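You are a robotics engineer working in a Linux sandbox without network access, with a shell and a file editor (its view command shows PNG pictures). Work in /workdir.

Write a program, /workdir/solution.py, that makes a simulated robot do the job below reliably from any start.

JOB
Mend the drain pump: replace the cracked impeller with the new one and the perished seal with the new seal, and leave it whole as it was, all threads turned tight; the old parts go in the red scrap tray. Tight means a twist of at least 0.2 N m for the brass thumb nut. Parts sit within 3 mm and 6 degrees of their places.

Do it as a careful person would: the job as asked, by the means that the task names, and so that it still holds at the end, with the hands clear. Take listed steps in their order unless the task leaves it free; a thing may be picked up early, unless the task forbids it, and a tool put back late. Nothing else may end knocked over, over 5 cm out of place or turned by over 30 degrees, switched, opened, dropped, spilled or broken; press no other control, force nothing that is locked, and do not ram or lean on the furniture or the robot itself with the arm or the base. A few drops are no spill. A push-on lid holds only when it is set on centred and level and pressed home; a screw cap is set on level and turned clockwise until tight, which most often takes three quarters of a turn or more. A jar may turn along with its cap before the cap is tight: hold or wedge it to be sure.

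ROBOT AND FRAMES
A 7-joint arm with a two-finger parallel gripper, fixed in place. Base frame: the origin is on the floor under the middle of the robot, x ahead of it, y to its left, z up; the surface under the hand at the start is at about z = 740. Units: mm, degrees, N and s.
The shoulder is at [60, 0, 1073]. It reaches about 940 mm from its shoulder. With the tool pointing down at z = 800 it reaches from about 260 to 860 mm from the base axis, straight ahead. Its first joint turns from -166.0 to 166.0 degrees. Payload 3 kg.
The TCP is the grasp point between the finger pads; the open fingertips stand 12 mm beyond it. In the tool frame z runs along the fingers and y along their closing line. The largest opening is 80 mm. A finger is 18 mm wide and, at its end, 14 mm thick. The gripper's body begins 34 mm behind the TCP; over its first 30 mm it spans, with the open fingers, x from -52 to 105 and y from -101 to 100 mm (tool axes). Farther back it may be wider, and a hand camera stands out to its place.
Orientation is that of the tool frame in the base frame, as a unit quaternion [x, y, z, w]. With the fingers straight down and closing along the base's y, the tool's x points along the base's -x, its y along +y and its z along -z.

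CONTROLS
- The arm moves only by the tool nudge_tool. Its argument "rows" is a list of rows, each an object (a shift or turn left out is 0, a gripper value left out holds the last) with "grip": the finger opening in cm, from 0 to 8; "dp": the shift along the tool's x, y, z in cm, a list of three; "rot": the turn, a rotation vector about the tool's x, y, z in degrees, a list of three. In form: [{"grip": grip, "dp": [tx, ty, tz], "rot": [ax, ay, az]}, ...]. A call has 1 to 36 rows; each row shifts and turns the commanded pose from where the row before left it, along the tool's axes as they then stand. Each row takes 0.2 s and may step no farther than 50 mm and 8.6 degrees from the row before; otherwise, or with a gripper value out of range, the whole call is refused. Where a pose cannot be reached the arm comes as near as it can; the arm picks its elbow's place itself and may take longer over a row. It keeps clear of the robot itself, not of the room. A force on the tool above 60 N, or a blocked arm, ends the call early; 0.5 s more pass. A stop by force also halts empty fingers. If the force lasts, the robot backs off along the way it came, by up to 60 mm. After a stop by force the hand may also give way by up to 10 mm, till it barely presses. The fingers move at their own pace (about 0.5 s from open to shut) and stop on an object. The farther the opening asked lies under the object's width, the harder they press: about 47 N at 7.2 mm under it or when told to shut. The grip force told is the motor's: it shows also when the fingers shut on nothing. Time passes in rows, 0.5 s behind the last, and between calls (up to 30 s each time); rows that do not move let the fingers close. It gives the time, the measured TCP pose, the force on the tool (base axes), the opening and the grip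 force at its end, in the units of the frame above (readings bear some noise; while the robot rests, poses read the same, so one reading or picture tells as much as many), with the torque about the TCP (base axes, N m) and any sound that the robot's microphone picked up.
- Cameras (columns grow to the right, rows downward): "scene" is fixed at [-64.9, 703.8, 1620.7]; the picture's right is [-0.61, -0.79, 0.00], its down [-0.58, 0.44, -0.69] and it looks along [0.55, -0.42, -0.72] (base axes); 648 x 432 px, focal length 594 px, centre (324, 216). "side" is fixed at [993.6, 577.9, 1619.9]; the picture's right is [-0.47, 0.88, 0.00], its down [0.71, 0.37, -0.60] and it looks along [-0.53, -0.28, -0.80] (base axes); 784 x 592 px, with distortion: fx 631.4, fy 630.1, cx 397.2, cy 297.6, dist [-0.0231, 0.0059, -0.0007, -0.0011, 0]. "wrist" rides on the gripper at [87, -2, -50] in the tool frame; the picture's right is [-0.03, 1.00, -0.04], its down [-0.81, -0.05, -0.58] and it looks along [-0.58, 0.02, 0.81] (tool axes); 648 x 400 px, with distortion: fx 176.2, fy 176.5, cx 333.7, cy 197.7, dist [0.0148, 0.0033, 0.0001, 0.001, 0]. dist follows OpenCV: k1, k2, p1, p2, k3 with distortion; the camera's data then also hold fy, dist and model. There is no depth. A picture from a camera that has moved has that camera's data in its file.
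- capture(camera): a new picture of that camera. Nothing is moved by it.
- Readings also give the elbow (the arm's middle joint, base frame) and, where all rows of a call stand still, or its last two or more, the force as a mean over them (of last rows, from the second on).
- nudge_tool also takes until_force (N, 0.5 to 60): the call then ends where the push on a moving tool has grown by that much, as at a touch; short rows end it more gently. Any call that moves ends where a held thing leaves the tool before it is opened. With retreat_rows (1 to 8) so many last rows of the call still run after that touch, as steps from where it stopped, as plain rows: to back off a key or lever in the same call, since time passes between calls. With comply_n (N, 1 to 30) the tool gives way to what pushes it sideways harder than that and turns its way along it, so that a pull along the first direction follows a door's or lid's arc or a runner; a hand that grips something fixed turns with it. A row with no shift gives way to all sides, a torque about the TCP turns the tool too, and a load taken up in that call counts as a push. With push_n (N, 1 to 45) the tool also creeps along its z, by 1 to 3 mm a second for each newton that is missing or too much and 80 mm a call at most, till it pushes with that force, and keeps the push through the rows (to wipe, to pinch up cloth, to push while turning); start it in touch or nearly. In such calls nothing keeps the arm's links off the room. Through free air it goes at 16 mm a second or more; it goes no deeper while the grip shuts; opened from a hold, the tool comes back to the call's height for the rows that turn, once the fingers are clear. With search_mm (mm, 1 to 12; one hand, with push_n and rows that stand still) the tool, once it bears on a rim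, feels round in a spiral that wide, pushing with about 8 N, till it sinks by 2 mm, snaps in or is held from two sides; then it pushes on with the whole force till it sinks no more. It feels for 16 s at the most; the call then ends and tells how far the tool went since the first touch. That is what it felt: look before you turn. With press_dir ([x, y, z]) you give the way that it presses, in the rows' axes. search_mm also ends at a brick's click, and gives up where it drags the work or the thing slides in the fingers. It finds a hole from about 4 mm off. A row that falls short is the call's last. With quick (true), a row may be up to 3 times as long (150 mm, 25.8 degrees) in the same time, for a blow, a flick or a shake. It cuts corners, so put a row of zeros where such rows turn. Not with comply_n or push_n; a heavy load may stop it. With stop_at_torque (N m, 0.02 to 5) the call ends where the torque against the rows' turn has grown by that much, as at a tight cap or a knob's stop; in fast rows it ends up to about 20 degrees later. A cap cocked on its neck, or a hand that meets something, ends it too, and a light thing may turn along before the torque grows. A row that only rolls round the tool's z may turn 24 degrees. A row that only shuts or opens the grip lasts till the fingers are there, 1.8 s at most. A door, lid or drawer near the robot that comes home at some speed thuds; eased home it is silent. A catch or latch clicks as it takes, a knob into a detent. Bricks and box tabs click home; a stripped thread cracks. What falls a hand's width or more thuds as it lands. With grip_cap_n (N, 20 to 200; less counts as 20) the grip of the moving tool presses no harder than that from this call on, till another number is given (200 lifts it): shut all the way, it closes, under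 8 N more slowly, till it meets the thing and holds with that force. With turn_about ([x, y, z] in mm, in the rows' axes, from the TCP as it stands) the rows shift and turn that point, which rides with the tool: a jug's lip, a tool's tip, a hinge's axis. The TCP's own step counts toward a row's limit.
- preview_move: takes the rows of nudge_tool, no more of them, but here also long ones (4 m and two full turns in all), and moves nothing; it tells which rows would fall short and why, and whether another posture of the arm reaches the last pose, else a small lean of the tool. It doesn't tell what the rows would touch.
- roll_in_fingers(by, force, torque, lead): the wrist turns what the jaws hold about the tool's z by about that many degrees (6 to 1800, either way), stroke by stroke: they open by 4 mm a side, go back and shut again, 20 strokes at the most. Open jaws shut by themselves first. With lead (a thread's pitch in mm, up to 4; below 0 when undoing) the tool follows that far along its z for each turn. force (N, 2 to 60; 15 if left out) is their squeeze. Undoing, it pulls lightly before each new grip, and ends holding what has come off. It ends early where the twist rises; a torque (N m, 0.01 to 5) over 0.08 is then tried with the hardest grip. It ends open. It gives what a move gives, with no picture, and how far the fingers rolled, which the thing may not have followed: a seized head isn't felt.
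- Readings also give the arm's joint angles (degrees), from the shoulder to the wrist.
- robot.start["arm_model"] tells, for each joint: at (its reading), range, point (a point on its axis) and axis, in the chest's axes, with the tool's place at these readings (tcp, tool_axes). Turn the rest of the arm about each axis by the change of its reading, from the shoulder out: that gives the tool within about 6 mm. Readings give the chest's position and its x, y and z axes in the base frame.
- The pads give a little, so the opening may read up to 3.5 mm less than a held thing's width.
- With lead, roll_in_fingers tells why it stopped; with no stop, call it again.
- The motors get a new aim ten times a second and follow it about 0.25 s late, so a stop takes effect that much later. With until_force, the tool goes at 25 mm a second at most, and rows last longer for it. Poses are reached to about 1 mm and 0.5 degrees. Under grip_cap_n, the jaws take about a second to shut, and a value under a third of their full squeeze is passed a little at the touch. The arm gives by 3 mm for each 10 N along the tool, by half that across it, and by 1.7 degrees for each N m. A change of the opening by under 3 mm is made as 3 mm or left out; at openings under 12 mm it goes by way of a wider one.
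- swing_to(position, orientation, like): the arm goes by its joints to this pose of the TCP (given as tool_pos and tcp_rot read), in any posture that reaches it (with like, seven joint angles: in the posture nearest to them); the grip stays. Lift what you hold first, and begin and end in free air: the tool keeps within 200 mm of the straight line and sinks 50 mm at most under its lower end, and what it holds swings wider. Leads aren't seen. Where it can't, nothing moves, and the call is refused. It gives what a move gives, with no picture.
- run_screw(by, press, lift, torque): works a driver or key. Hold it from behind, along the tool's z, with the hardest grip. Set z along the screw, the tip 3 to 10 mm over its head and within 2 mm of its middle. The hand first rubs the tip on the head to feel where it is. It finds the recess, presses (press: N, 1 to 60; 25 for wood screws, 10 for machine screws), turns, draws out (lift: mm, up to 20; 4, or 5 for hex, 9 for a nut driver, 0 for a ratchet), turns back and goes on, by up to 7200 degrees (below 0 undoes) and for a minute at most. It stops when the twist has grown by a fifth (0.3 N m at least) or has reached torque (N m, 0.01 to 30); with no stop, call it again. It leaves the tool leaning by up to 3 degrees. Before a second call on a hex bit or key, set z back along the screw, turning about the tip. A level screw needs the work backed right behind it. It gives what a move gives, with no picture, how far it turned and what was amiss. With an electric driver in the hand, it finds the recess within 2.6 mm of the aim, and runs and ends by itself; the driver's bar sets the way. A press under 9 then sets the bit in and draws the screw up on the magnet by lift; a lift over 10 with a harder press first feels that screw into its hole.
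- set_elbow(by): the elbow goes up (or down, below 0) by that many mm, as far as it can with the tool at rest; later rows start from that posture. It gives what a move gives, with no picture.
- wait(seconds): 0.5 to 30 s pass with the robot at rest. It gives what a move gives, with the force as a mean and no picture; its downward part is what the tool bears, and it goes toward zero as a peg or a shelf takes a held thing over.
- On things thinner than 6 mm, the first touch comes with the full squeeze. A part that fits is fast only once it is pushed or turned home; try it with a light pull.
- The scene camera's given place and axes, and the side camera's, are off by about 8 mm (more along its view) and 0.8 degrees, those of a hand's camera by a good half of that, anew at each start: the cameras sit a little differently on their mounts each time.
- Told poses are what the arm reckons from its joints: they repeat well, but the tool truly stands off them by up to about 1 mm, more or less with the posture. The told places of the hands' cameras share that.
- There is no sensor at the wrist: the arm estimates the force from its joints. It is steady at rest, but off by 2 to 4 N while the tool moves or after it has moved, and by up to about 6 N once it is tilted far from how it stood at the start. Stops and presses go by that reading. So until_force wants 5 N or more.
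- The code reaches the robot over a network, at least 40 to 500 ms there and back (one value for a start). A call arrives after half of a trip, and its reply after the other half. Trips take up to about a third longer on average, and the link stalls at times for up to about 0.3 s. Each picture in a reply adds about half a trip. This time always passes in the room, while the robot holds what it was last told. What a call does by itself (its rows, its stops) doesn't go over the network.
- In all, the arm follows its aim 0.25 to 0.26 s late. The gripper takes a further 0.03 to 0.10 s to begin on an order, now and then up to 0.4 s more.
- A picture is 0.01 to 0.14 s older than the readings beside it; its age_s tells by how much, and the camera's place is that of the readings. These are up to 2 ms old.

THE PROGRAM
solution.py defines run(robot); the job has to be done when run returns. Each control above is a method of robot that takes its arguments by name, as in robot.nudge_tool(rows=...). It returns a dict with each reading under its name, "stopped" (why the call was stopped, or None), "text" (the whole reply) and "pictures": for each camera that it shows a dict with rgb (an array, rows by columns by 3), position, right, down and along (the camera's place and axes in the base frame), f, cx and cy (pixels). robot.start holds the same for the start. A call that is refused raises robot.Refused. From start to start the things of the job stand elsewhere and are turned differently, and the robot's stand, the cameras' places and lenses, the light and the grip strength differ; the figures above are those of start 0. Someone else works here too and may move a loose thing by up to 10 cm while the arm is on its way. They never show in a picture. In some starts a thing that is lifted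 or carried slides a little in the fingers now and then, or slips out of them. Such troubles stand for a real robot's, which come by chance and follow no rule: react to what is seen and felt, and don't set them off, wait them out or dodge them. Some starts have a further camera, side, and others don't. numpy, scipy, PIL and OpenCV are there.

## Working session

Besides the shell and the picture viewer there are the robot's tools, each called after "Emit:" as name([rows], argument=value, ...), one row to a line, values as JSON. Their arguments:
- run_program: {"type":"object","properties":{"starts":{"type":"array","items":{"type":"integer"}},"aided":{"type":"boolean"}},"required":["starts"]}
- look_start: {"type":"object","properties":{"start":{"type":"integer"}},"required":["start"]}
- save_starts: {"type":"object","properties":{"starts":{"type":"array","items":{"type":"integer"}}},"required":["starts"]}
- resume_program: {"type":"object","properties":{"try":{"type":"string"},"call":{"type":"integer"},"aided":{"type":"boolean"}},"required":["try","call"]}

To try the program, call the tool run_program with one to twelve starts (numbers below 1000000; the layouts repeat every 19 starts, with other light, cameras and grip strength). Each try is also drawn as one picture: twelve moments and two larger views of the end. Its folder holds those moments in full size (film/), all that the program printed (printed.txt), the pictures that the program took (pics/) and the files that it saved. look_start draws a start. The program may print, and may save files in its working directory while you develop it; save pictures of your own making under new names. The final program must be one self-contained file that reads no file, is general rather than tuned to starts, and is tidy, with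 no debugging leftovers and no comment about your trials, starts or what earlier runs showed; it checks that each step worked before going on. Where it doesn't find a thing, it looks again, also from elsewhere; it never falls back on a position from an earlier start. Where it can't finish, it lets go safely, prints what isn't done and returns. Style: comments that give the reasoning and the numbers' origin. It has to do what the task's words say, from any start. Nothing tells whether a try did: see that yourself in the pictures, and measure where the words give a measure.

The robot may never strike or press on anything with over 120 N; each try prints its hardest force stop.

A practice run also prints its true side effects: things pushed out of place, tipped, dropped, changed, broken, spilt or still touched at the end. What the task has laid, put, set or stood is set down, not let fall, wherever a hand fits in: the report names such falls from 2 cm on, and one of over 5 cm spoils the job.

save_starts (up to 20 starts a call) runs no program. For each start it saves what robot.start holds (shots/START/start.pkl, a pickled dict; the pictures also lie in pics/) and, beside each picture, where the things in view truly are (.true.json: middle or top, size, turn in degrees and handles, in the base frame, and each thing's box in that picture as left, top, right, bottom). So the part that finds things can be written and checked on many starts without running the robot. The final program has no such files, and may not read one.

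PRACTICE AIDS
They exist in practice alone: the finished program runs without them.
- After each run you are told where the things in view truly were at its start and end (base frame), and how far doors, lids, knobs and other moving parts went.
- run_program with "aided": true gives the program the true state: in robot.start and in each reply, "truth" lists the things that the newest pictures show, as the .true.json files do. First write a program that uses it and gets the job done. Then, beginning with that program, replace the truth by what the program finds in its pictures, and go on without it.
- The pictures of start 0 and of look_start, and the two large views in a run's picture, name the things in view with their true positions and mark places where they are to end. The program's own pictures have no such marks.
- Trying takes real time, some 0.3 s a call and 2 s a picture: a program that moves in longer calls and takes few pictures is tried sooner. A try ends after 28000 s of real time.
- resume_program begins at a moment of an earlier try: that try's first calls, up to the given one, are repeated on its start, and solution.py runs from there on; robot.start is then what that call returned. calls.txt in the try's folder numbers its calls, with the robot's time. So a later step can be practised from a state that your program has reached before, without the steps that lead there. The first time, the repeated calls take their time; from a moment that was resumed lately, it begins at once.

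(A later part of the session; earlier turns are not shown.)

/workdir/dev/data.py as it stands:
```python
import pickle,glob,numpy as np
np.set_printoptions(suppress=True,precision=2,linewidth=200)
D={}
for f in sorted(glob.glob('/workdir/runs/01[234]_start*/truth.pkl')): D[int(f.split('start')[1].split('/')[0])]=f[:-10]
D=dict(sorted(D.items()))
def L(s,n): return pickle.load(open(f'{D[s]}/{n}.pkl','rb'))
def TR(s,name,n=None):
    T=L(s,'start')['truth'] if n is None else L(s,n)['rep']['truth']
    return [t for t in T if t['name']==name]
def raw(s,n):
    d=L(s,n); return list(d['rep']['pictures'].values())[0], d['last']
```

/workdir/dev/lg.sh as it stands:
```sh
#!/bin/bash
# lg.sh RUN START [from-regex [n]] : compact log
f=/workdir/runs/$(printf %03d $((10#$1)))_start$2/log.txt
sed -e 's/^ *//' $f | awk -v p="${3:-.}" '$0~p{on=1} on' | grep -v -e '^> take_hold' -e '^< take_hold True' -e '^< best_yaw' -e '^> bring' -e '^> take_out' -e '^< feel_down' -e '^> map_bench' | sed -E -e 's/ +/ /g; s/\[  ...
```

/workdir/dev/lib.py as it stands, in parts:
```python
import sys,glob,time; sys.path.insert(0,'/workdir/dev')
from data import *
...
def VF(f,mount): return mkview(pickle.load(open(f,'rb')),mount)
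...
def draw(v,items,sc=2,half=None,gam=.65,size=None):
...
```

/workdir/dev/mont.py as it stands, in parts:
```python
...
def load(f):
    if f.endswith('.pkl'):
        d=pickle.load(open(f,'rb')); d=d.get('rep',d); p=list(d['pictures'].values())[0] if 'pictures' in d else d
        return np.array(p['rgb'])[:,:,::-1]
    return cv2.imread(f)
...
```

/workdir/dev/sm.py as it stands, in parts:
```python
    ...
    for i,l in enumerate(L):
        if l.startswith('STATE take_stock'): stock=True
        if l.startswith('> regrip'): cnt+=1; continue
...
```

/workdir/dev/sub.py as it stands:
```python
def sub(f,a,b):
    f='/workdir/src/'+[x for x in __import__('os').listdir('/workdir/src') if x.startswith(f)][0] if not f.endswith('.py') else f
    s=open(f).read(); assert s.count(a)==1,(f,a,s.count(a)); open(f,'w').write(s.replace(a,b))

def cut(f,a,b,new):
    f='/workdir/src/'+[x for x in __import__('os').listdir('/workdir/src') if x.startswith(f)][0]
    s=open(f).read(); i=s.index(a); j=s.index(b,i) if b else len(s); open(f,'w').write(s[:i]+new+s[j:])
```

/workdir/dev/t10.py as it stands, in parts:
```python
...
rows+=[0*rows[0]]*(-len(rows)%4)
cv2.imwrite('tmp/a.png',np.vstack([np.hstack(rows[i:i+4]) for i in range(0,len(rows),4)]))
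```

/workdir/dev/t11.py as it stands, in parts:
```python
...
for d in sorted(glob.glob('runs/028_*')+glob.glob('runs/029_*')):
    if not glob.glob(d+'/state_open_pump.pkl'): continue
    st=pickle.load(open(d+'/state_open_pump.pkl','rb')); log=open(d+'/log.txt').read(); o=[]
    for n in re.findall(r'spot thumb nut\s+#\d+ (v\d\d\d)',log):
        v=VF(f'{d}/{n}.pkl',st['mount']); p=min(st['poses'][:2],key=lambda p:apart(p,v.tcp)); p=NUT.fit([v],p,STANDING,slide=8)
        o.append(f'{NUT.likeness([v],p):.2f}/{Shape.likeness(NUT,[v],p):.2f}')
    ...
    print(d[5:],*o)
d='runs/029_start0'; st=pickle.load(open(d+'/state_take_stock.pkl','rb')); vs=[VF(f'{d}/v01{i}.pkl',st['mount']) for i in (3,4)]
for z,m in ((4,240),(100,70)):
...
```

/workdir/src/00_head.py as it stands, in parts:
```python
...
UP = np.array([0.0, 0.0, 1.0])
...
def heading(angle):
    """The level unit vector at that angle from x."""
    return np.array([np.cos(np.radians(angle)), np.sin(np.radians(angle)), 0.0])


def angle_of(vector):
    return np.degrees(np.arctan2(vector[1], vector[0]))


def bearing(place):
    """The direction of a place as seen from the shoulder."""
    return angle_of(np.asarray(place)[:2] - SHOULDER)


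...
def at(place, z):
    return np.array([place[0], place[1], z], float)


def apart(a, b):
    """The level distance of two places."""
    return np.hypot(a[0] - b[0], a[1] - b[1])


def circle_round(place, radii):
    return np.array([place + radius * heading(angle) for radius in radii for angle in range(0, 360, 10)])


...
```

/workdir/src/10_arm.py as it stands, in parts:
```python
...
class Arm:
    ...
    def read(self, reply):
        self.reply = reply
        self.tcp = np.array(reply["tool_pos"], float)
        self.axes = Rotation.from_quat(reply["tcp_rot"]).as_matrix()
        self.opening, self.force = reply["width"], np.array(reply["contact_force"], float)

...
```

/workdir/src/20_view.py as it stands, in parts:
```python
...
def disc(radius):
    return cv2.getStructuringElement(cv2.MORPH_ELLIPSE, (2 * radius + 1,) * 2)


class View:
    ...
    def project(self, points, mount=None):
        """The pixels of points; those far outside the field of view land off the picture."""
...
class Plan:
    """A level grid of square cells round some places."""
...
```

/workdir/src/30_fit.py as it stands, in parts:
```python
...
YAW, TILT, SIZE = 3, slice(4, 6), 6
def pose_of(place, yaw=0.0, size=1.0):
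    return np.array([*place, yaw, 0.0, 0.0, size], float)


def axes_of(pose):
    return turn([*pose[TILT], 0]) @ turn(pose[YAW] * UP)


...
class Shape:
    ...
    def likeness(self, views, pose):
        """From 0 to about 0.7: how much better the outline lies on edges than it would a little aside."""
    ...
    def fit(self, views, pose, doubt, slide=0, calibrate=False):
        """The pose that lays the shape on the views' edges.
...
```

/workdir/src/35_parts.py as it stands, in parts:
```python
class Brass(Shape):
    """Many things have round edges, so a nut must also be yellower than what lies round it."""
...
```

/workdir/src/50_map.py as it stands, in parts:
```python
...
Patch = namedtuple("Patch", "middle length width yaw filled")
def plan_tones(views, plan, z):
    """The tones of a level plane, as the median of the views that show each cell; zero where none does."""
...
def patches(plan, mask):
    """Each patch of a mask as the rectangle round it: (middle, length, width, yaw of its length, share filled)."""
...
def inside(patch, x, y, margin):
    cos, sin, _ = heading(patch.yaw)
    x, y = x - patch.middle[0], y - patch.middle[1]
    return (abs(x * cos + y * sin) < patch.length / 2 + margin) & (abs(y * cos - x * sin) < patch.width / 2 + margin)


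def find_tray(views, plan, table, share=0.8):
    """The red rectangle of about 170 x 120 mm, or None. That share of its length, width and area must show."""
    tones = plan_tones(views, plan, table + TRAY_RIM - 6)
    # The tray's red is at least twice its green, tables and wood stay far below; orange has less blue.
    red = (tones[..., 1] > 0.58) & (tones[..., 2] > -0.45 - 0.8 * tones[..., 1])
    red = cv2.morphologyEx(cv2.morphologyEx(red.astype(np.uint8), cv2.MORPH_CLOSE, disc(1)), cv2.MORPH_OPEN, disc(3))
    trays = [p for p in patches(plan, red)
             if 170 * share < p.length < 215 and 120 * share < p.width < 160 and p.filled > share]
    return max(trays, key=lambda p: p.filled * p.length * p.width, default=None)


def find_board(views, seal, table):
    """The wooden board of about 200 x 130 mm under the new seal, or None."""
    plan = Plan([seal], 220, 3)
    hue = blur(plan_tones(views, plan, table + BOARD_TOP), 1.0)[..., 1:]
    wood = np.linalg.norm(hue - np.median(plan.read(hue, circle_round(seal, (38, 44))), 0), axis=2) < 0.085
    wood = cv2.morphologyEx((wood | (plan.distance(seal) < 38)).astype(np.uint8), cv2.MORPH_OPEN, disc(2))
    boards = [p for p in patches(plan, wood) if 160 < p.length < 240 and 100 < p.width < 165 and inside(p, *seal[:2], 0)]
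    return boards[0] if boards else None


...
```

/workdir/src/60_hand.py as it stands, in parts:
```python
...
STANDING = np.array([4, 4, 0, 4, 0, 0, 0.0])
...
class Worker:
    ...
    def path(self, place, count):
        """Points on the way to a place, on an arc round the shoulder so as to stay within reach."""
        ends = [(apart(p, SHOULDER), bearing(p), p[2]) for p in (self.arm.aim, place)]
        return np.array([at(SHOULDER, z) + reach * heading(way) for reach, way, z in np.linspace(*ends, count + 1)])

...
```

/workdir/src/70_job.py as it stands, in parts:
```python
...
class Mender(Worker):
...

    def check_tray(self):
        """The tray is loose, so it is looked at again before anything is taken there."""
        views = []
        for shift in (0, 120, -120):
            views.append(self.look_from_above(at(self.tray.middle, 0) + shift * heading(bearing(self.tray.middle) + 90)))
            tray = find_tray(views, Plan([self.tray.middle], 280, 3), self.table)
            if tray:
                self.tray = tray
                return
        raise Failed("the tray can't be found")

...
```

Emit:
run_program(starts=[0,11,12,14,15,16,17,18], aided=true)

```text
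start 0: the program ran to its end; ended at 736 s after 406 calls; force stops 0; side effects: none; picture: runs/032_start0/film.png
truly, at the start (base frame, mm): drain pump middle [444.0, 399.0, 794.0], turned -72.0 degrees; new impeller middle [480.0, 152.0, 757.0], turned -2.0 degrees; new seal middle [544.0, 35.0, 756.0], turned -79.0 degrees; pump cover middle [444.0, 399.0, 845.0], turned -72.0 degrees; brass thumb nut middle [427.0, 450.0, 840.0], turned -72.0 degrees; brass thumb nut middle [461.0, 348.0, 840.0], turned -72.0 degrees; pump scrap top [548.0, 588.0, 744.0], turned -133.0 degrees; peaches jar middle [337.0, 182.0, 803.0], turned 137.0 degrees; spares board middle [498.0, 27.0, 746.0], turned -79.0 degrees
truly, at the end (base frame, mm): drain pump middle [443.0, 399.0, 794.0], turned -72.0 degrees; new impeller middle [443.0, 400.0, 826.0], turned -73.0 degrees; new seal middle [443.0, 400.0, 822.0], turned 18.0 degrees; pump cover middle [443.0, 401.0, 845.0], turned -71.0 degrees; brass thumb nut middle [426.0, 451.0, 840.0], turned 54.0 degrees; brass thumb nut middle [460.0, 348.0, 840.0], turned 59.0 degrees; cracked impeller middle [576.0, 540.0, 761.0], turned 103.0 degrees; perished seal middle [543.0, 601.0, 747.0], turned 47.0 degrees; pump scrap top [549.0, 589.0, 744.0], turned -133.0 degrees; red scrap tray middle [549.0, 589.0, 752.0], turned -133.0 degrees; peaches jar middle [337.0, 182.0, 803.0], turned 137.0 degrees
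truly, parts that move: brown carton back bottom flap turns from 90 (shut) to 0 (open) degrees: 0 at the start, 0 to 0 on the way, 0 at the end; brown carton back wall turns from 90 (shut) to 0 (open) degrees: 178 at the start, 178 to 178 on the way, 178 at the end
The pump is put together with its new parts.

start 11: the program ran to its end; ended at 750 s after 390 calls; force stops 0; side effects: none; picture: runs/032_start11/film.png
truly, at the start (base frame, mm): drain pump middle [369.0, 500.0, 791.0], turned -60.0 degrees; new impeller middle [457.0, 295.0, 755.0], turned 178.0 degrees; new seal middle [517.0, 149.0, 752.0], turned -96.0 degrees; pump cover middle [369.0, 500.0, 842.0], turned -60.0 degrees; brass thumb nut middle [342.0, 546.0, 837.0], turned -60.0 degrees; brass thumb nut middle [397.0, 453.0, 837.0], turned -60.0 degrees; perished seal middle [369.0, 500.0, 819.0], turned -60.0 degrees; pump scrap top [440.0, 685.0, 742.0], turned -90.0 degrees; spares board middle [466.0, 154.0, 743.0], turned -96.0 degrees; sports wash bottle middle [517.0, -77.0, 827.0], turned -64.0 degrees; peas tin middle [700.0, 28.0, 793.0], turned 111.0 degrees
truly, at the end (base frame, mm): drain pump middle [369.0, 499.0, 791.0], turned -60.0 degrees; new impeller middle [369.0, 499.0, 823.0], turned -114.0 degrees; new seal middle [369.0, 499.0, 819.0], turned 27.0 degrees; pump cover middle [368.0, 499.0, 842.0], turned -60.0 degrees; brass thumb nut middle [370.0, 298.0, 746.0], turned -105.0 degrees; brass thumb nut middle [396.0, 452.0, 837.0], turned 10.0 degrees; cracked impeller middle [402.0, 669.0, 759.0], turned 116.0 degrees; perished seal middle [453.0, 692.0, 745.0], turned -91.0 degrees; pump scrap top [440.0, 685.0, 742.0], turned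 -90.0 degrees; spares board middle [466.0, 154.0, 743.0], turned -96.0 degrees; brown carton front bottom flap middle [316.0, 335.0, 586.0], turned to 0.0 degrees (shut 90.0, open 0.0); brown carton left bottom flap middle [306.0, 369.0, 593.0], turned to 0.0 degrees (shut 90.0, open 0.0); red scrap tray middle [440.0, 685.0, 750.0], turned -90.0 degrees; sports wash bottle middle [517.0, -77.0, 827.0], turned -64.0 degrees; peas tin middle [700.0, 28.0, 793.0], turned 111.0 degrees; red bearing middle [439.0, 308.0, 370.0], turned -86.0 degrees
truly, parts that move: brown carton left bottom flap turns from 90 (shut) to 0 (open) degrees: 0 at the start, 0 to 0 on the way, 0 at the end; brown carton front bottom flap turns from 90 (shut) to 0 (open) degrees: 0 at the start, 0 to 0 on the way, 0 at the end
Trying again, as the cover slipped from the fingers.
()[0][0]}-{t['name'].split()[-1]}{[round(x,1) for x in t['centre'][:2]+t['foot_top_z']]}y{t['yaw']:.0f}t{t.get('tilt')}".replace(' ','') for t in r.get('truth') or [] if 'centre' in t and apart(t['centre'],p)<70 and p[2]<1000])
                                                                                                                                     ~^^^^^^^^^^^^^^
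KeyError: 'foot_top_z'

start 12: the program ran to its end; ended at 331 s after 152 calls; force stops 0; side effects: none; picture: runs/032_start12/film.png
truly, at the start (base frame, mm): drain pump middle [501.0, 182.0, 800.0], turned -46.0 degrees; new impeller middle [549.0, -170.0, 762.0], turned -83.0 degrees; new seal middle [552.0, -50.0, 760.0], turned -106.0 degrees; pump cover middle [501.0, 182.0, 852.0], turned -46.0 degrees; brass thumb nut middle [462.0, 222.0, 847.0], turned -46.0 degrees; brass thumb nut middle [539.0, 142.0, 847.0], turned -46.0 degrees; perished seal middle [501.0, 182.0, 829.0], turned -46.0 degrees; pump scrap top [513.0, 480.0, 748.0], turned -92.0 degrees; spares board middle [505.0, -37.0, 750.0], turned -106.0 degrees
truly, at the end (base frame, mm): drain pump middle [502.0, 182.0, 800.0], turned -46.0 degrees; new impeller middle [549.0, -170.0, 762.0], turned -83.0 degrees; new seal middle [552.0, -50.0, 760.0], turned -106.0 degrees; pump cover middle [721.0, -39.0, 764.0], turned -73.0 degrees; brass thumb nut middle [602.0, 361.0, 753.0], turned 17.0 degrees; brass thumb nut middle [392.0, 355.0, 753.0], turned 153.0 degrees; cracked impeller middle [502.0, 182.0, 833.0], turned -46.0 degrees; perished seal middle [502.0, 183.0, 829.0], turned -46.0 degrees; pump scrap top [513.0, 480.0, 748.0], turned -92.0 degrees; red scrap tray middle [513.0, 480.0, 756.0], turned -92.0 degrees; rice box middle [804.0, 211.0, 839.0], turned -153.0 degrees
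Stopped, as the tray can't be found. Not done: scrapping the old impeller and seal; fitting the new impeller; fitting the new seal; refitting the cover and tightening the nuts.

start 14: the program ran to its end; ended at 844 s after 420 calls; force stops 0; side effects: none; picture: runs/032_start14/film.png
truly, at the start (base frame, mm): drain pump middle [747.0, 319.0, 799.0], turned -41.0 degrees; new impeller middle [507.0, 222.0, 762.0], turned 83.0 degrees; new seal middle [667.0, 12.0, 761.0], turned -114.0 degrees; pump cover middle [747.0, 319.0, 849.0], turned -41.0 degrees; brass thumb nut middle [707.0, 354.0, 844.0], turned -41.0 degrees; brass thumb nut middle [788.0, 284.0, 844.0], turned -41.0 degrees; perished seal middle [747.0, 319.0, 826.0], turned -41.0 degrees; pump scrap top [591.0, 520.0, 750.0], turned -109.0 degrees
truly, at the end (base frame, mm): drain pump middle [748.0, 319.0, 799.0], turned -41.0 degrees; new impeller middle [748.0, 319.0, 830.0], turned 22.0 degrees; new seal middle [748.0, 319.0, 826.0], turned 48.0 degrees; pump cover middle [747.0, 319.0, 849.0], turned -41.0 degrees; brass thumb nut middle [708.0, 354.0, 844.0], turned -16.0 degrees; brass thumb nut middle [788.0, 284.0, 844.0], turned 37.0 degrees; cracked impeller middle [537.0, 518.0, 766.0], turned -29.0 degrees; perished seal middle [605.0, 525.0, 753.0], turned 65.0 degrees; pump scrap top [591.0, 520.0, 750.0], turned -109.0 degrees; red scrap tray middle [591.0, 520.0, 758.0], turned -109.0 degrees
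The pump is put together with its new parts.

start 15: the program ran to its end; ended at 580 s after 342 calls; force stops 0; side effects: none; picture: runs/032_start15/film.png
truly, at the start (base frame, mm): drain pump middle [424.0, 508.0, 801.0], turned -63.0 degrees; new impeller middle [388.0, 201.0, 769.0], turned 78.0 degrees; new seal middle [540.0, 152.0, 761.0], turned -93.0 degrees; pump cover middle [424.0, 508.0, 853.0], turned -63.0 degrees; brass thumb nut middle [399.0, 557.0, 848.0], turned -63.0 degrees; brass thumb nut middle [449.0, 458.0, 848.0], turned -63.0 degrees; perished seal middle [424.0, 508.0, 830.0], turned -63.0 degrees; pump scrap top [411.0, 714.0, 749.0], turned -85.0 degrees; red scrap tray middle [411.0, 714.0, 757.0], turned -85.0 degrees
truly, at the end (base frame, mm): drain pump middle [424.0, 507.0, 801.0], turned -63.0 degrees; new impeller middle [424.0, 507.0, 834.0], turned 114.0 degrees; new seal middle [424.0, 507.0, 830.0], turned 26.0 degrees; pump cover middle [423.0, 507.0, 853.0], turned -63.0 degrees; brass thumb nut middle [424.0, 300.0, 754.0], turned -44.0 degrees; brass thumb nut middle [429.0, 338.0, 760.0], turned 57.0 degrees; cracked impeller middle [361.0, 684.0, 767.0], turned 120.0 degrees; perished seal middle [421.0, 727.0, 752.0], turned -86.0 degrees; pump scrap top [411.0, 714.0, 749.0], turned -85.0 degrees; rice box middle [744.0, 452.0, 840.0], turned -54.0 degrees; spares board middle [487.0, 155.0, 751.0], turned -93.0 degrees
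truly, parts that move: brown carton back bottom flap turns from 90 (shut) to 0 (open) degrees: 0 at the start, 0 to 0 on the way, 0 at the end
Trying again, as the thumb nut slipped from the fingers.
Stopped, as the thumb nut can't be found or reached. Not done: refitting the cover and tightening the nuts.

start 16: the program ran to its end; ended at 833 s after 441 calls; force stops 0; side effects: none; picture: runs/032_start16/film.png
truly, at the start (base frame, mm): drain pump middle [373.0, 472.0, 788.0], turned -120.0 degrees; new impeller middle [550.0, 328.0, 752.0], turned -106.0 degrees; new seal middle [538.0, 214.0, 751.0], turned -76.0 degrees; pump cover middle [373.0, 472.0, 837.0], turned -120.0 degrees; brass thumb nut middle [399.0, 517.0, 832.0], turned -120.0 degrees; brass thumb nut middle [347.0, 427.0, 832.0], turned -120.0 degrees; perished seal middle [373.0, 472.0, 815.0], turned -120.0 degrees; pump scrap top [370.0, 709.0, 740.0], turned -89.0 degrees; black beans tin middle [592.0, 17.0, 791.0], turned -28.0 degrees; spares board middle [489.0, 202.0, 741.0], turned -76.0 degrees; spring water bottle middle [770.0, 197.0, 883.0], turned 149.0 degrees
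truly, at the end (base frame, mm): drain pump middle [371.0, 471.0, 788.0], turned -120.0 degrees; new impeller middle [372.0, 471.0, 819.0], turned -117.0 degrees; new seal middle [372.0, 471.0, 815.0], turned -30.0 degrees; pump cover middle [372.0, 472.0, 837.0], turned -119.0 degrees; brass thumb nut middle [397.0, 516.0, 832.0], turned -148.0 degrees; brass thumb nut middle [346.0, 426.0, 832.0], turned -139.0 degrees; cracked impeller middle [329.0, 690.0, 757.0], turned 62.0 degrees; perished seal middle [383.0, 720.0, 743.0], turned 90.0 degrees; pump scrap top [370.0, 710.0, 740.0], turned -89.0 degrees; red scrap tray middle [370.0, 710.0, 749.0], turned -89.0 degrees
Trying again, as the thumb nut slipped from the fingers.
The pump is put together with its new parts.

start 17: the program ran to its end; ended at 718 s after 390 calls; force stops 0; side effects: none; picture: runs/032_start17/film.png
truly, at the start (base frame, mm): drain pump middle [628.0, 293.0, 795.0], turned -73.0 degrees; new impeller middle [693.0, 121.0, 758.0], turned -154.0 degrees; new seal middle [639.0, -57.0, 756.0], turned -99.0 degrees; pump cover middle [628.0, 293.0, 846.0], turned -73.0 degrees; brass thumb nut middle [612.0, 345.0, 841.0], turned -73.0 degrees; brass thumb nut middle [645.0, 241.0, 841.0], turned -73.0 degrees; perished seal middle [628.0, 293.0, 823.0], turned -73.0 degrees; pump scrap top [642.0, 508.0, 745.0], turned -83.0 degrees; peas tin middle [422.0, 111.0, 796.0], turned -4.0 degrees; red scrap tray middle [642.0, 508.0, 753.0], turned -83.0 degrees
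truly, at the end (base frame, mm): drain pump middle [628.0, 292.0, 795.0], turned -73.0 degrees; new impeller middle [628.0, 292.0, 827.0], turned -133.0 degrees; new seal middle [628.0, 293.0, 823.0], turned 15.0 degrees; pump cover middle [627.0, 292.0, 846.0], turned -73.0 degrees; brass thumb nut middle [612.0, 344.0, 841.0], turned -89.0 degrees; brass thumb nut middle [644.0, 241.0, 841.0], turned -66.0 degrees; cracked impeller middle [592.0, 485.0, 762.0], turned -67.0 degrees; perished seal middle [653.0, 512.0, 748.0], turned -94.0 degrees; pump scrap top [642.0, 508.0, 745.0], turned -83.0 degrees; red scrap tray middle [642.0, 508.0, 753.0], turned -83.0 degrees; peas tin middle [422.0, 111.0, 796.0], turned -4.0 degrees
The pump is put together with its new parts.

start 18: the program ran to its end; ended at 752 s after 417 calls; force stops 0; side effects: none; picture: runs/032_start18/film.png
truly, at the start (base frame, mm): drain pump middle [747.0, 218.0, 789.0], turned -133.0 degrees; new impeller middle [788.0, 32.0, 755.0], turned 19.0 degrees; new seal middle [649.0, -13.0, 753.0], turned -101.0 degrees; pump cover middle [747.0, 218.0, 838.0], turned -133.0 degrees; brass thumb nut middle [782.0, 255.0, 833.0], turned -133.0 degrees; brass thumb nut middle [712.0, 181.0, 833.0], turned -133.0 degrees; pump scrap top [635.0, 553.0, 743.0], turned -114.0 degrees; spares board middle [597.0, -3.0, 744.0], turned -101.0 degrees; lubricant can middle [507.0, 360.0, 833.0], turned 83.0 degrees
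truly, at the end (base frame, mm): drain pump middle [747.0, 218.0, 789.0], turned -134.0 degrees; new impeller middle [747.0, 218.0, 820.0], turned -12.0 degrees; new seal middle [748.0, 218.0, 816.0], turned -44.0 degrees; pump cover middle [747.0, 218.0, 838.0], turned -134.0 degrees; brass thumb nut middle [782.0, 255.0, 833.0], turned 109.0 degrees; brass thumb nut middle [712.0, 181.0, 833.0], turned 115.0 degrees; cracked impeller middle [586.0, 548.0, 759.0], turned -114.0 degrees; perished seal middle [652.0, 560.0, 746.0], turned -114.0 degrees; pump scrap top [636.0, 554.0, 743.0], turned -114.0 degrees; pickles jar middle [946.0, 84.0, 801.0], turned 163.0 degrees; lubricant can middle [507.0, 360.0, 833.0], turned 83.0 degrees
The pump is put together with its new parts.
```

```bash
cd /workdir; python3 dev/sm.py 32; grep -h -B4 LEFT runs/032_start{11,15,16}/log.txt | grep '#' | sed -E 's/ +/ /g; s/ F .* w / w /' | cut -c1-150
```

```text
0: p0.8 |U r9 p0.9 |U r9 p1.2 |off-c p0.6 |off-c w9 |scrap p0.7 |off-p |scrap |fit_im w4 p0.1 |fit_se L0.19 L0.20 p0.1 |fit_co |D r9 T r1 T p0.5 |D r9 T r1 T p0.2
11: p0.9 |U r9 p0.9 |U r9 p0.7 |off-c left !cover slipped from the finger p0.0 |off-c p0.3 |off-c w8 |scrap p1.0 |off-p |scrap |fit_im S w2 p3.5 w5 p0.0 |fit_se SLID new-sea[0,0,4]t0 SLID new-sea[0,0,4]t0 L0.21 p-0.3 |fit_co |D r3 T r7 T r1 T p0.1 !_top_z')
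12: p1.1 |U r9 p1.1 |U r9 p0.9 |off-c !tray can't be found")
14: p0.6 |U r9 p0.7 |U r9 p0.4 |off-c p0.1 |off-c w8 |scrap p0.3 |off-p nohold p-0.2 |off-p |scrap |fit_im SLID new-imp[2,1,2]t0 w7 p0.2 |fit_se p-0.3 |fit_co |D r9 T r1 T p-0.1 |D r9 T r1 T p-0.2
15: p0.8 |U r8 p0.7 |U r8 p0.7 |off-c p0.2 |off-c w15 |scrap p0.3 |off-p |scrap |fit_im S w7 p0.1 |fit_se p0.0 |fit_co |D left<thud> !thumb nut slipped from the fi L0.07 nospot f nospot f f f f f !thumb nut can't be found or r
16: p0.8 |U r8 left<thud> !thumb nut slipped from the fi p0.8 |U r8 p0.5 |off-c p0.2 |off-c w10 |scrap p0.5 |off-p |scrap |fit_im w4 p1.6 w4 p0.0 |fit_se L0.13 L0.20 p-0.1 |fit_co |D r9 T r1 T p-0.2 |D r9 T r1 T p0.0
17: p0.9 |U r8 p0.8 |U r8 p0.8 |off-c p0.2 |off-c w8 |scrap p0.4 |off-p |scrap |fit_im w3 p0.2 SLID new-sea[0,0,3]t1 |fit_se SLID new-sea[-1,,0,,4]t1 L0.23 p0.4 |fit_co |D r8 T r1 T p-0.3 |D r9 T r1 T p-0.2
18: p0.8 |U r9 p0.6 |U r9 p0.4 |off-c p0.3 |off-c w12 |scrap p0.5 |off-p |scrap |fit_im w4 p-0.2 |fit_se L0.18 L0.22 p0.0 |fit_co |D r9 T r1 T p-0.1 |D r9 T r1 T p0.2
 #134 t307.9 n1 [368.7, 499.3, 911.7] [-0.1 0.3 30.5] w 0.0 g 49.7 q 43.2 43.8 STOP in row 1: LEFT
 #314 t538.1 n4 [347.9, 315.1, 920.5] [-0.1 0.1 42.7] w 28.3 g 47.8 q 82.1 -25.6 
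 #315 t540.6 n25 [388.8, 369.1, 920.1] [ 0.2 0.1 119.7] w 0.0 g 36.7 q 108.7 -87.1 STOP in row 10: LEFT heard=thud
 #64 t149.4 n2 [346.6, 427.1, 910.8] [ -0. 0.2 -111. ] w 25.9 g 39.9 q 80.1 -156.0 
 #65 t152.9 n13 [570.5, 474.1, 910.0] [ 0.3 -0. 147.8] w 0.0 g 27.5 q 50.1 -83.1 STOP in row 13: LEFT heard=thud
```

```bash
cd /workdir
sed -i "s/if 'centre' in t and apart/if 'foot_top_z' in t and 'centre' in t and apart/" dev/logger.py; cat > tmp/t.py <<'E'
import sys; sys.path.insert(0,'/workdir/dev')
from lib import *
import re
d='runs/032_start12'; st=pickle.load(open(d+'/state_open_pump.pkl','rb')); log=open(d+'/log.txt').read()
ns=re.findall(r' (v\d\d\d)',log[log.find('check_tray'):]); vs=[VF(f'{d}/{n}.pkl',st['mount']) for n in ns]; print(st['tray'])
plan=Plan([st['tray'][0]],280,3); t=plan_tones(vs[:1],plan,st['table']+20)
red=(t[...,1]>.58)&(t[...,2]>-.45-.8*t[...,1])
print(np.percentile(plan.read(t,circle_round(at(st['tray'][0],0),(10,30,50))),[5,50,95],axis=0).round(2),np.percentile(plan.read(t,circle_round(at(st['tray'][0],0),(130,150))),[5,50,95],axis=0).round(2))
cv2.imwrite('tmp/a.png',np.hstack([vs[0].rgb[:,:,::-1],cv2.resize(np.dstack([red*255,np.clip(t[...,1]*200,0,255),red*255]).astype(np.uint8),(400,400))]))
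E
python3 tmp/t.py
```

```text
(array([513.13, 480.61]), 173.76975631713867, 121.58330154418945, 177.87889862060547, 0.9482427809115618)
[[ 4.28  0.55 -0.46]
 [ 4.37  0.64 -0.42]
 [ 4.44  0.69 -0.37]] [[ 4.34  0.14 -0.33]
 [ 4.56  0.15 -0.32]
 [ 4.9   0.16 -0.3 ]]
```

View /workdir/tmp/a.png

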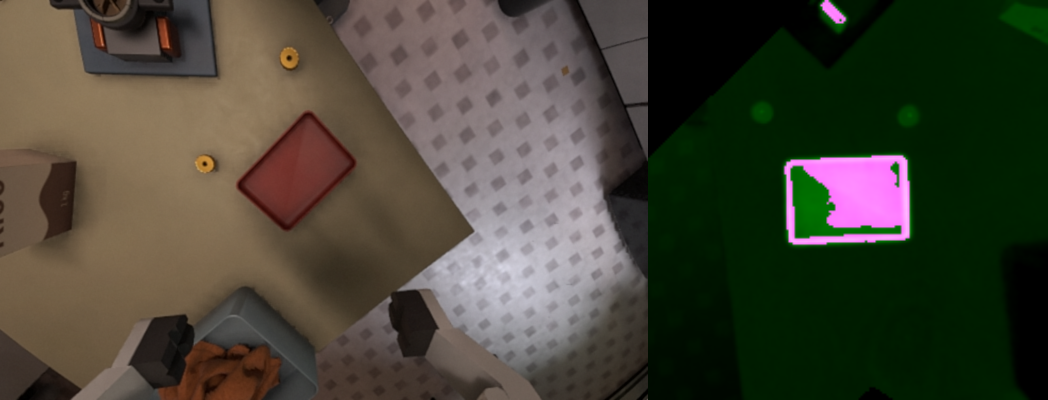

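```bash
cd /workdir && cat > dev/t12.py <<'E'
import sys; sys.path.insert(0,'/workdir/dev')
from lib import *
import re
for d in sorted(glob.glob('runs/02[189]_*')+glob.glob('runs/032_*')):
    if not glob.glob(d+'/state_take_stock.pkl'): continue
    st=pickle.load(open(d+'/state_take_stock.pkl','rb')); log=open(d+'/log.txt').read()
    vs=[VF(f'{d}/{n}.pkl',st['mount']) for n in re.findall(r' (v\d\d\d)',log[:log.find('STATE take')])]; vs=[v for v in vs if v.tcp[2]>st['table']+320]
    o=[]
    for P in (st['tray'],st['board']):
        if not P: continue
        P=Patch(*P); v=min(vs,key=lambda v:abs(bearing(v.tcp)-bearing(P.middle))); plan=Plan([P.middle],200,3); t=plan_tones([v],plan,st['table']+15)
        o.append(np.percentile(t[inside(P,plan.x,plan.y,-3),1],[10,50,90]).round(2))
    print(d[5:],*o,np.median(t[t[...,0]>0,1]).round(2))
E
python3 dev/t12.py
```

```text
021_start1 [0.64 0.74 0.92] [0.26 0.31 0.32] 0.14
021_start13 [0.71 0.79 0.87] [0.25 0.28 0.29] 0.16
021_start6 [0.81 0.9  1.08] [0.28 0.3  0.31] 0.28
021_start8 [0.67 0.77 0.85] [0.2  0.23 0.24] 0.16
028_start1 [0.64 0.74 0.93] [0.26 0.31 0.32] 0.14
028_start13 [0.71 0.79 0.87] [0.25 0.28 0.29] 0.16
028_start6 [0.81 0.91 1.09] [0.27 0.3  0.31] 0.28
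028_start8 [0.68 0.78 0.85] [0.2  0.23 0.24] 0.16
029_start0 [0.76 0.86 0.95] [0.2  0.26 0.28] 0.19
029_start10 [0.73 0.81 0.9 ] [0.25 0.29 0.3 ] 0.2
029_start2 [0.61 0.7  0.77] [0.27 0.32 0.33] 0.15
029_start3 [0.6  0.71 0.87] [0.17 0.27 0.28] 0.19
029_start4 [0.64 0.73 0.85] [0.21 0.26 0.28] 0.11
029_start5 [0.6  0.67 0.75] [0.21 0.24 0.25] 0.21
029_start7 [0.69 0.79 0.87] [0.23 0.28 0.29] 0.11
029_start9 [0.68 0.78 0.86] [0.22 0.24 0.25] 0.25
032_start0 [0.76 0.86 0.95] [0.21 0.26 0.28] 0.19
032_start11 [0.62 0.72 0.81] [0.22 0.27 0.29] 0.12
032_start12 [0.54 0.63 0.75] [0.23 0.27 0.28] 0.16
032_start14 [0.65 0.75 0.84] [0.28 0.31 0.32] 0.22
032_start15 [0.63 0.71 0.78] [0.18 0.27 0.28] 0.13
032_start16 [0.68 0.79 0.9 ] [0.27 0.31 0.32] 0.13
032_start17 [0.65 0.75 0.82] [0.25 0.29 0.3 ] 0.25
032_start18 [0.7  0.79 0.86] [0.23 0.28 0.29] 0.14
```

```bash
cd /workdir && cat > tmp/ed.py <<'E'
import sys; sys.path.insert(0,'dev')
from sub import *
cut('50',"    # The tray's red is at least",'def find_board','''    # The tray's redness is about 0.75, or 0.55 under a sheen; tables and wood have 0.33 at most, orange has less blue.
    for limit in (0.58, 0.45):
        red = (tones[..., 1] > limit) & (tones[..., 2] > -0.45 - 0.8 * tones[..., 1])
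        red = ndimage.binary_opening(ndimage.binary_fill_holes(ndimage.binary_closing(red)), disc(3))
        trays = [p for p in patches(plan, red)
                 if 170 * share < p.length < 215 and 120 * share < p.width < 160 and p.filled > share]
        if trays:
            return max(trays, key=lambda p: p.filled * p.length * p.width)
    return None


''')
E
python3 tmp/ed.py; T=1 dev/lg.sh 32 15 '^#315 ' 200 | grep -e '^< find' -e 'T:b' -e 'L 1v' -e '^!' -e STOP | cut -c1-160 | head -20; cat > tmp/t.py <<'E'
import sys; sys.path.insert(0,'/workdir/dev')
from lib import *
import re
d='runs/032_start15'; st=pickle.load(open(d+'/state_fit_cover.pkl','rb')); log=open(d+'/log.txt').read()
ns=re.findall(r' (v\d\d\d)',log[log.find('#315 '):]); ims=[]; print(ns)
for n in ns[:6]:
    v=VF(f'{d}/{n}.pkl',st['mount']); c=v.project(np.array([[429,338,760.]]))[0]; h=int(np.linalg.norm(v.project(np.array([[459,338,760.]]))[0]-c))+12
    ims.append(cv2.resize(cv2.getRectSubPix(v.rgb[:,:,::-1].copy(),(2*h,2*h),tuple(map(float,c))),(200,200),interpolation=cv2.INTER_CUBIC))
cv2.imwrite('tmp/a.png',np.hstack(ims))
E
python3 tmp/t.py
```

```text
#315 t540.6 n25 [388.8,369.1,920.1] [0.2 0.1 119.7] F [-0.4,-1.2,1.6] Tz -0.06 w 0.0 g 36.7 STOP in row 10: LEFT heard=thud
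! line_up Lost('the thumb nut slipped from the fingers')
! slip_on Lost('the thumb nut slipped from the fingers')
! do_up_nut Lost('the thumb nut slipped from the fingers')
#319 v031 T:b-nut[429.0,338.0,743.0,776.0]y57t90
L 1v [393.7 370.36 744.85 347.1] 0.07
< find_part [432.27 335.35 745.39 -0.41]
#329 v034 T:b-nut[424.0,300.0,745.0,762.0]y-44t0 T:b-nut[429.0,338.0,743.0,776.0]y57t90
L 1v [430.89 341.96 744.85 359.58] 0.25
! seek Failed("the thumb nut can't be found or reached")
! fetch Failed("the thumb nut can't be found or reached")
! bring Failed("the thumb nut can't be found or reached")
! close_pump Failed("the thumb nut can't be found or reached")
['v031', 'v032', 'v033', 'v034', 'v035', 'v036', 'v037', 'v038']
```

View /workdir/tmp/a.png

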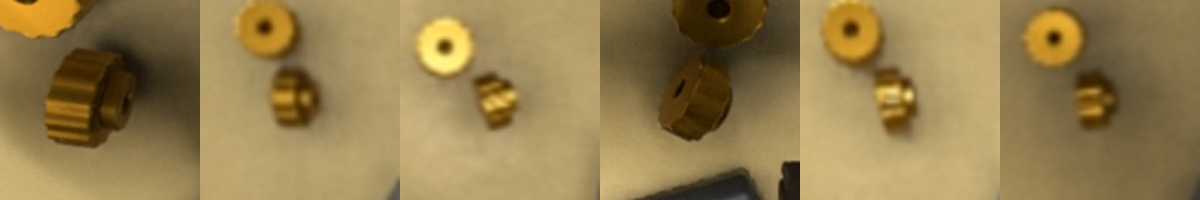

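```bash
cd /workdir; cat > tmp/t.py <<'E'
import sys; sys.path.insert(0,'/workdir/dev')
from lib import *
import re
d='runs/032_start15'; st=pickle.load(open(d+'/state_fit_cover.pkl','rb')); S=st['pump'][SIZE]
vs=[VF(f'{d}/{n}.pkl',st['mount']) for n in ('v031','v034')]
def hyps(c,floor,S):
    for tilt,h,ways in ((0,11,[0]),(180,6,[0]),(90,13.8,range(0,360,30))):
        for w in ways:
            p=pose_of(at(c,floor+h*S),0,S); p[TILT]=tilt*heading(w)[:2]; p[:3]-=axes_of(p)@(11*S*UP); yield tilt,p
def cl(N,views,c,floor,S):
    r=[]
    for t,p in hyps(c,floor,S):
        q=N.fit(views,p,STANDING+np.array([0,0,0,0,15,15,0])*(t==90),slide=10); r.append((round(float(N.likeness(views,q)),2),t,int(angle_of(q[TILT])),int(np.hypot(*q[TILT])),q))
    return sorted(r,key=lambda x:-x[0])
for rb in (6.5,7,7.5,8):
    N=Brass(drums=[(0,0,13.6,5,16.8),(0,0,rb,0.2,5)],rims=[(0,0,3.1,16.8),(0,0,3.1,0.2)],period=0)
    print(rb,[x[:4] for x in cl(N,vs,(432,335),st['table'],S)[:2]])
N=Brass(drums=[(0,0,13.6,5,16.8),(0,0,7,0.2,5)],rims=[(0,0,3.1,16.8),(0,0,3.1,0.2)],period=0); ims=[]
for views in ([vs[0]],[vs[1]],vs):
    t0=time.time(); r=cl(N,views,(432,335),st['table'],S); print([x[:4] for x in r[:7]],[x[:2] for x in r if x[1]!=90],round(time.time()-t0,1))
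ims=[draw(v,[(N,r[0][4])],size=250) for v in vs]
for d in sorted(glob.glob('runs/029_*'))[1:7]:
    st=pickle.load(open(d+'/state_open_pump.pkl','rb')); log=open(d+'/log.txt').read()
    n=re.findall(r'spot thumb nut\s+#\d+ (v\d\d\d)',log)[0]; v=VF(f'{d}/{n}.pkl',st['mount']); p=min(st['poses'][:2],key=lambda p:apart(p,v.tcp))
    r=cl(N,[v],p[:2]+(3,-2),st['table'],p[SIZE]); print(d[5:],[x[:4] for x in r[:3]])
ims.append(draw(v,[(N,r[0][4])],size=250)); cv2.imwrite('tmp/a.png',np.hstack(ims))
E
python3 tmp/t.py
```

```text
6.5 [(0.36, 90, 56, 88), (0.29, 90, -124, 88)]
7 [(0.38, 90, 56, 88), (0.28, 90, -124, 88)]
7.5 [(0.37, 90, 56, 88), (0.25, 90, -119, 83)]
8 [(0.4, 90, 56, 88), (0.26, 90, -118, 83)]
[(0.37, 90, 55, 90), (0.31, 90, -124, 88), (0.25, 0, 0, 0), (0.24, 90, -80, 91), (0.18, 90, 147, 92), (0.18, 90, -54, 88), (0.17, 90, 104, 90)] [(0.25, 0), (0.14, 180)] 0.4
[(0.44, 90, 56, 89), (0.27, 90, -123, 91), (0.26, 0, 0, 0), (0.24, 90, 0, 85), (0.24, 90, 113, 81), (0.22, 90, 25, 92), (0.22, 90, -34, 79)] [(0.26, 0), (0.2, 180)] 0.4
[(0.38, 90, 56, 88), (0.28, 90, -124, 88), (0.21, 90, 3, 86), (0.21, 90, 40, 80), (0.2, 90, 98, 93), (0.17, 90, 122, 78), (0.15, 90, -148, 92)] [(0.12, 0), (0.1, 180)] 0.7
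029_start10 [(0.5, 0, 0, 0), (0.35, 90, -34, 96), (0.3, 90, -56, 97)]
029_start2 [(0.44, 0, 0, 0), (0.34, 90, 34, 93), (0.3, 90, 59, 90)]
029_start3 [(0.51, 0, 0, 0), (0.43, 90, 4, 98), (0.38, 90, 20, 95)]
029_start4 [(0.52, 0, 0, 0), (0.35, 90, -54, 92), (0.32, 90, -30, 98)]
029_start5 [(0.46, 0, 0, 0), (0.33, 90, -60, 89), (0.24, 90, -87, 91)]
029_start7 [(0.46, 0, 0, 0), (0.33, 90, -85, 87), (0.27, 90, 24, 82)]
```

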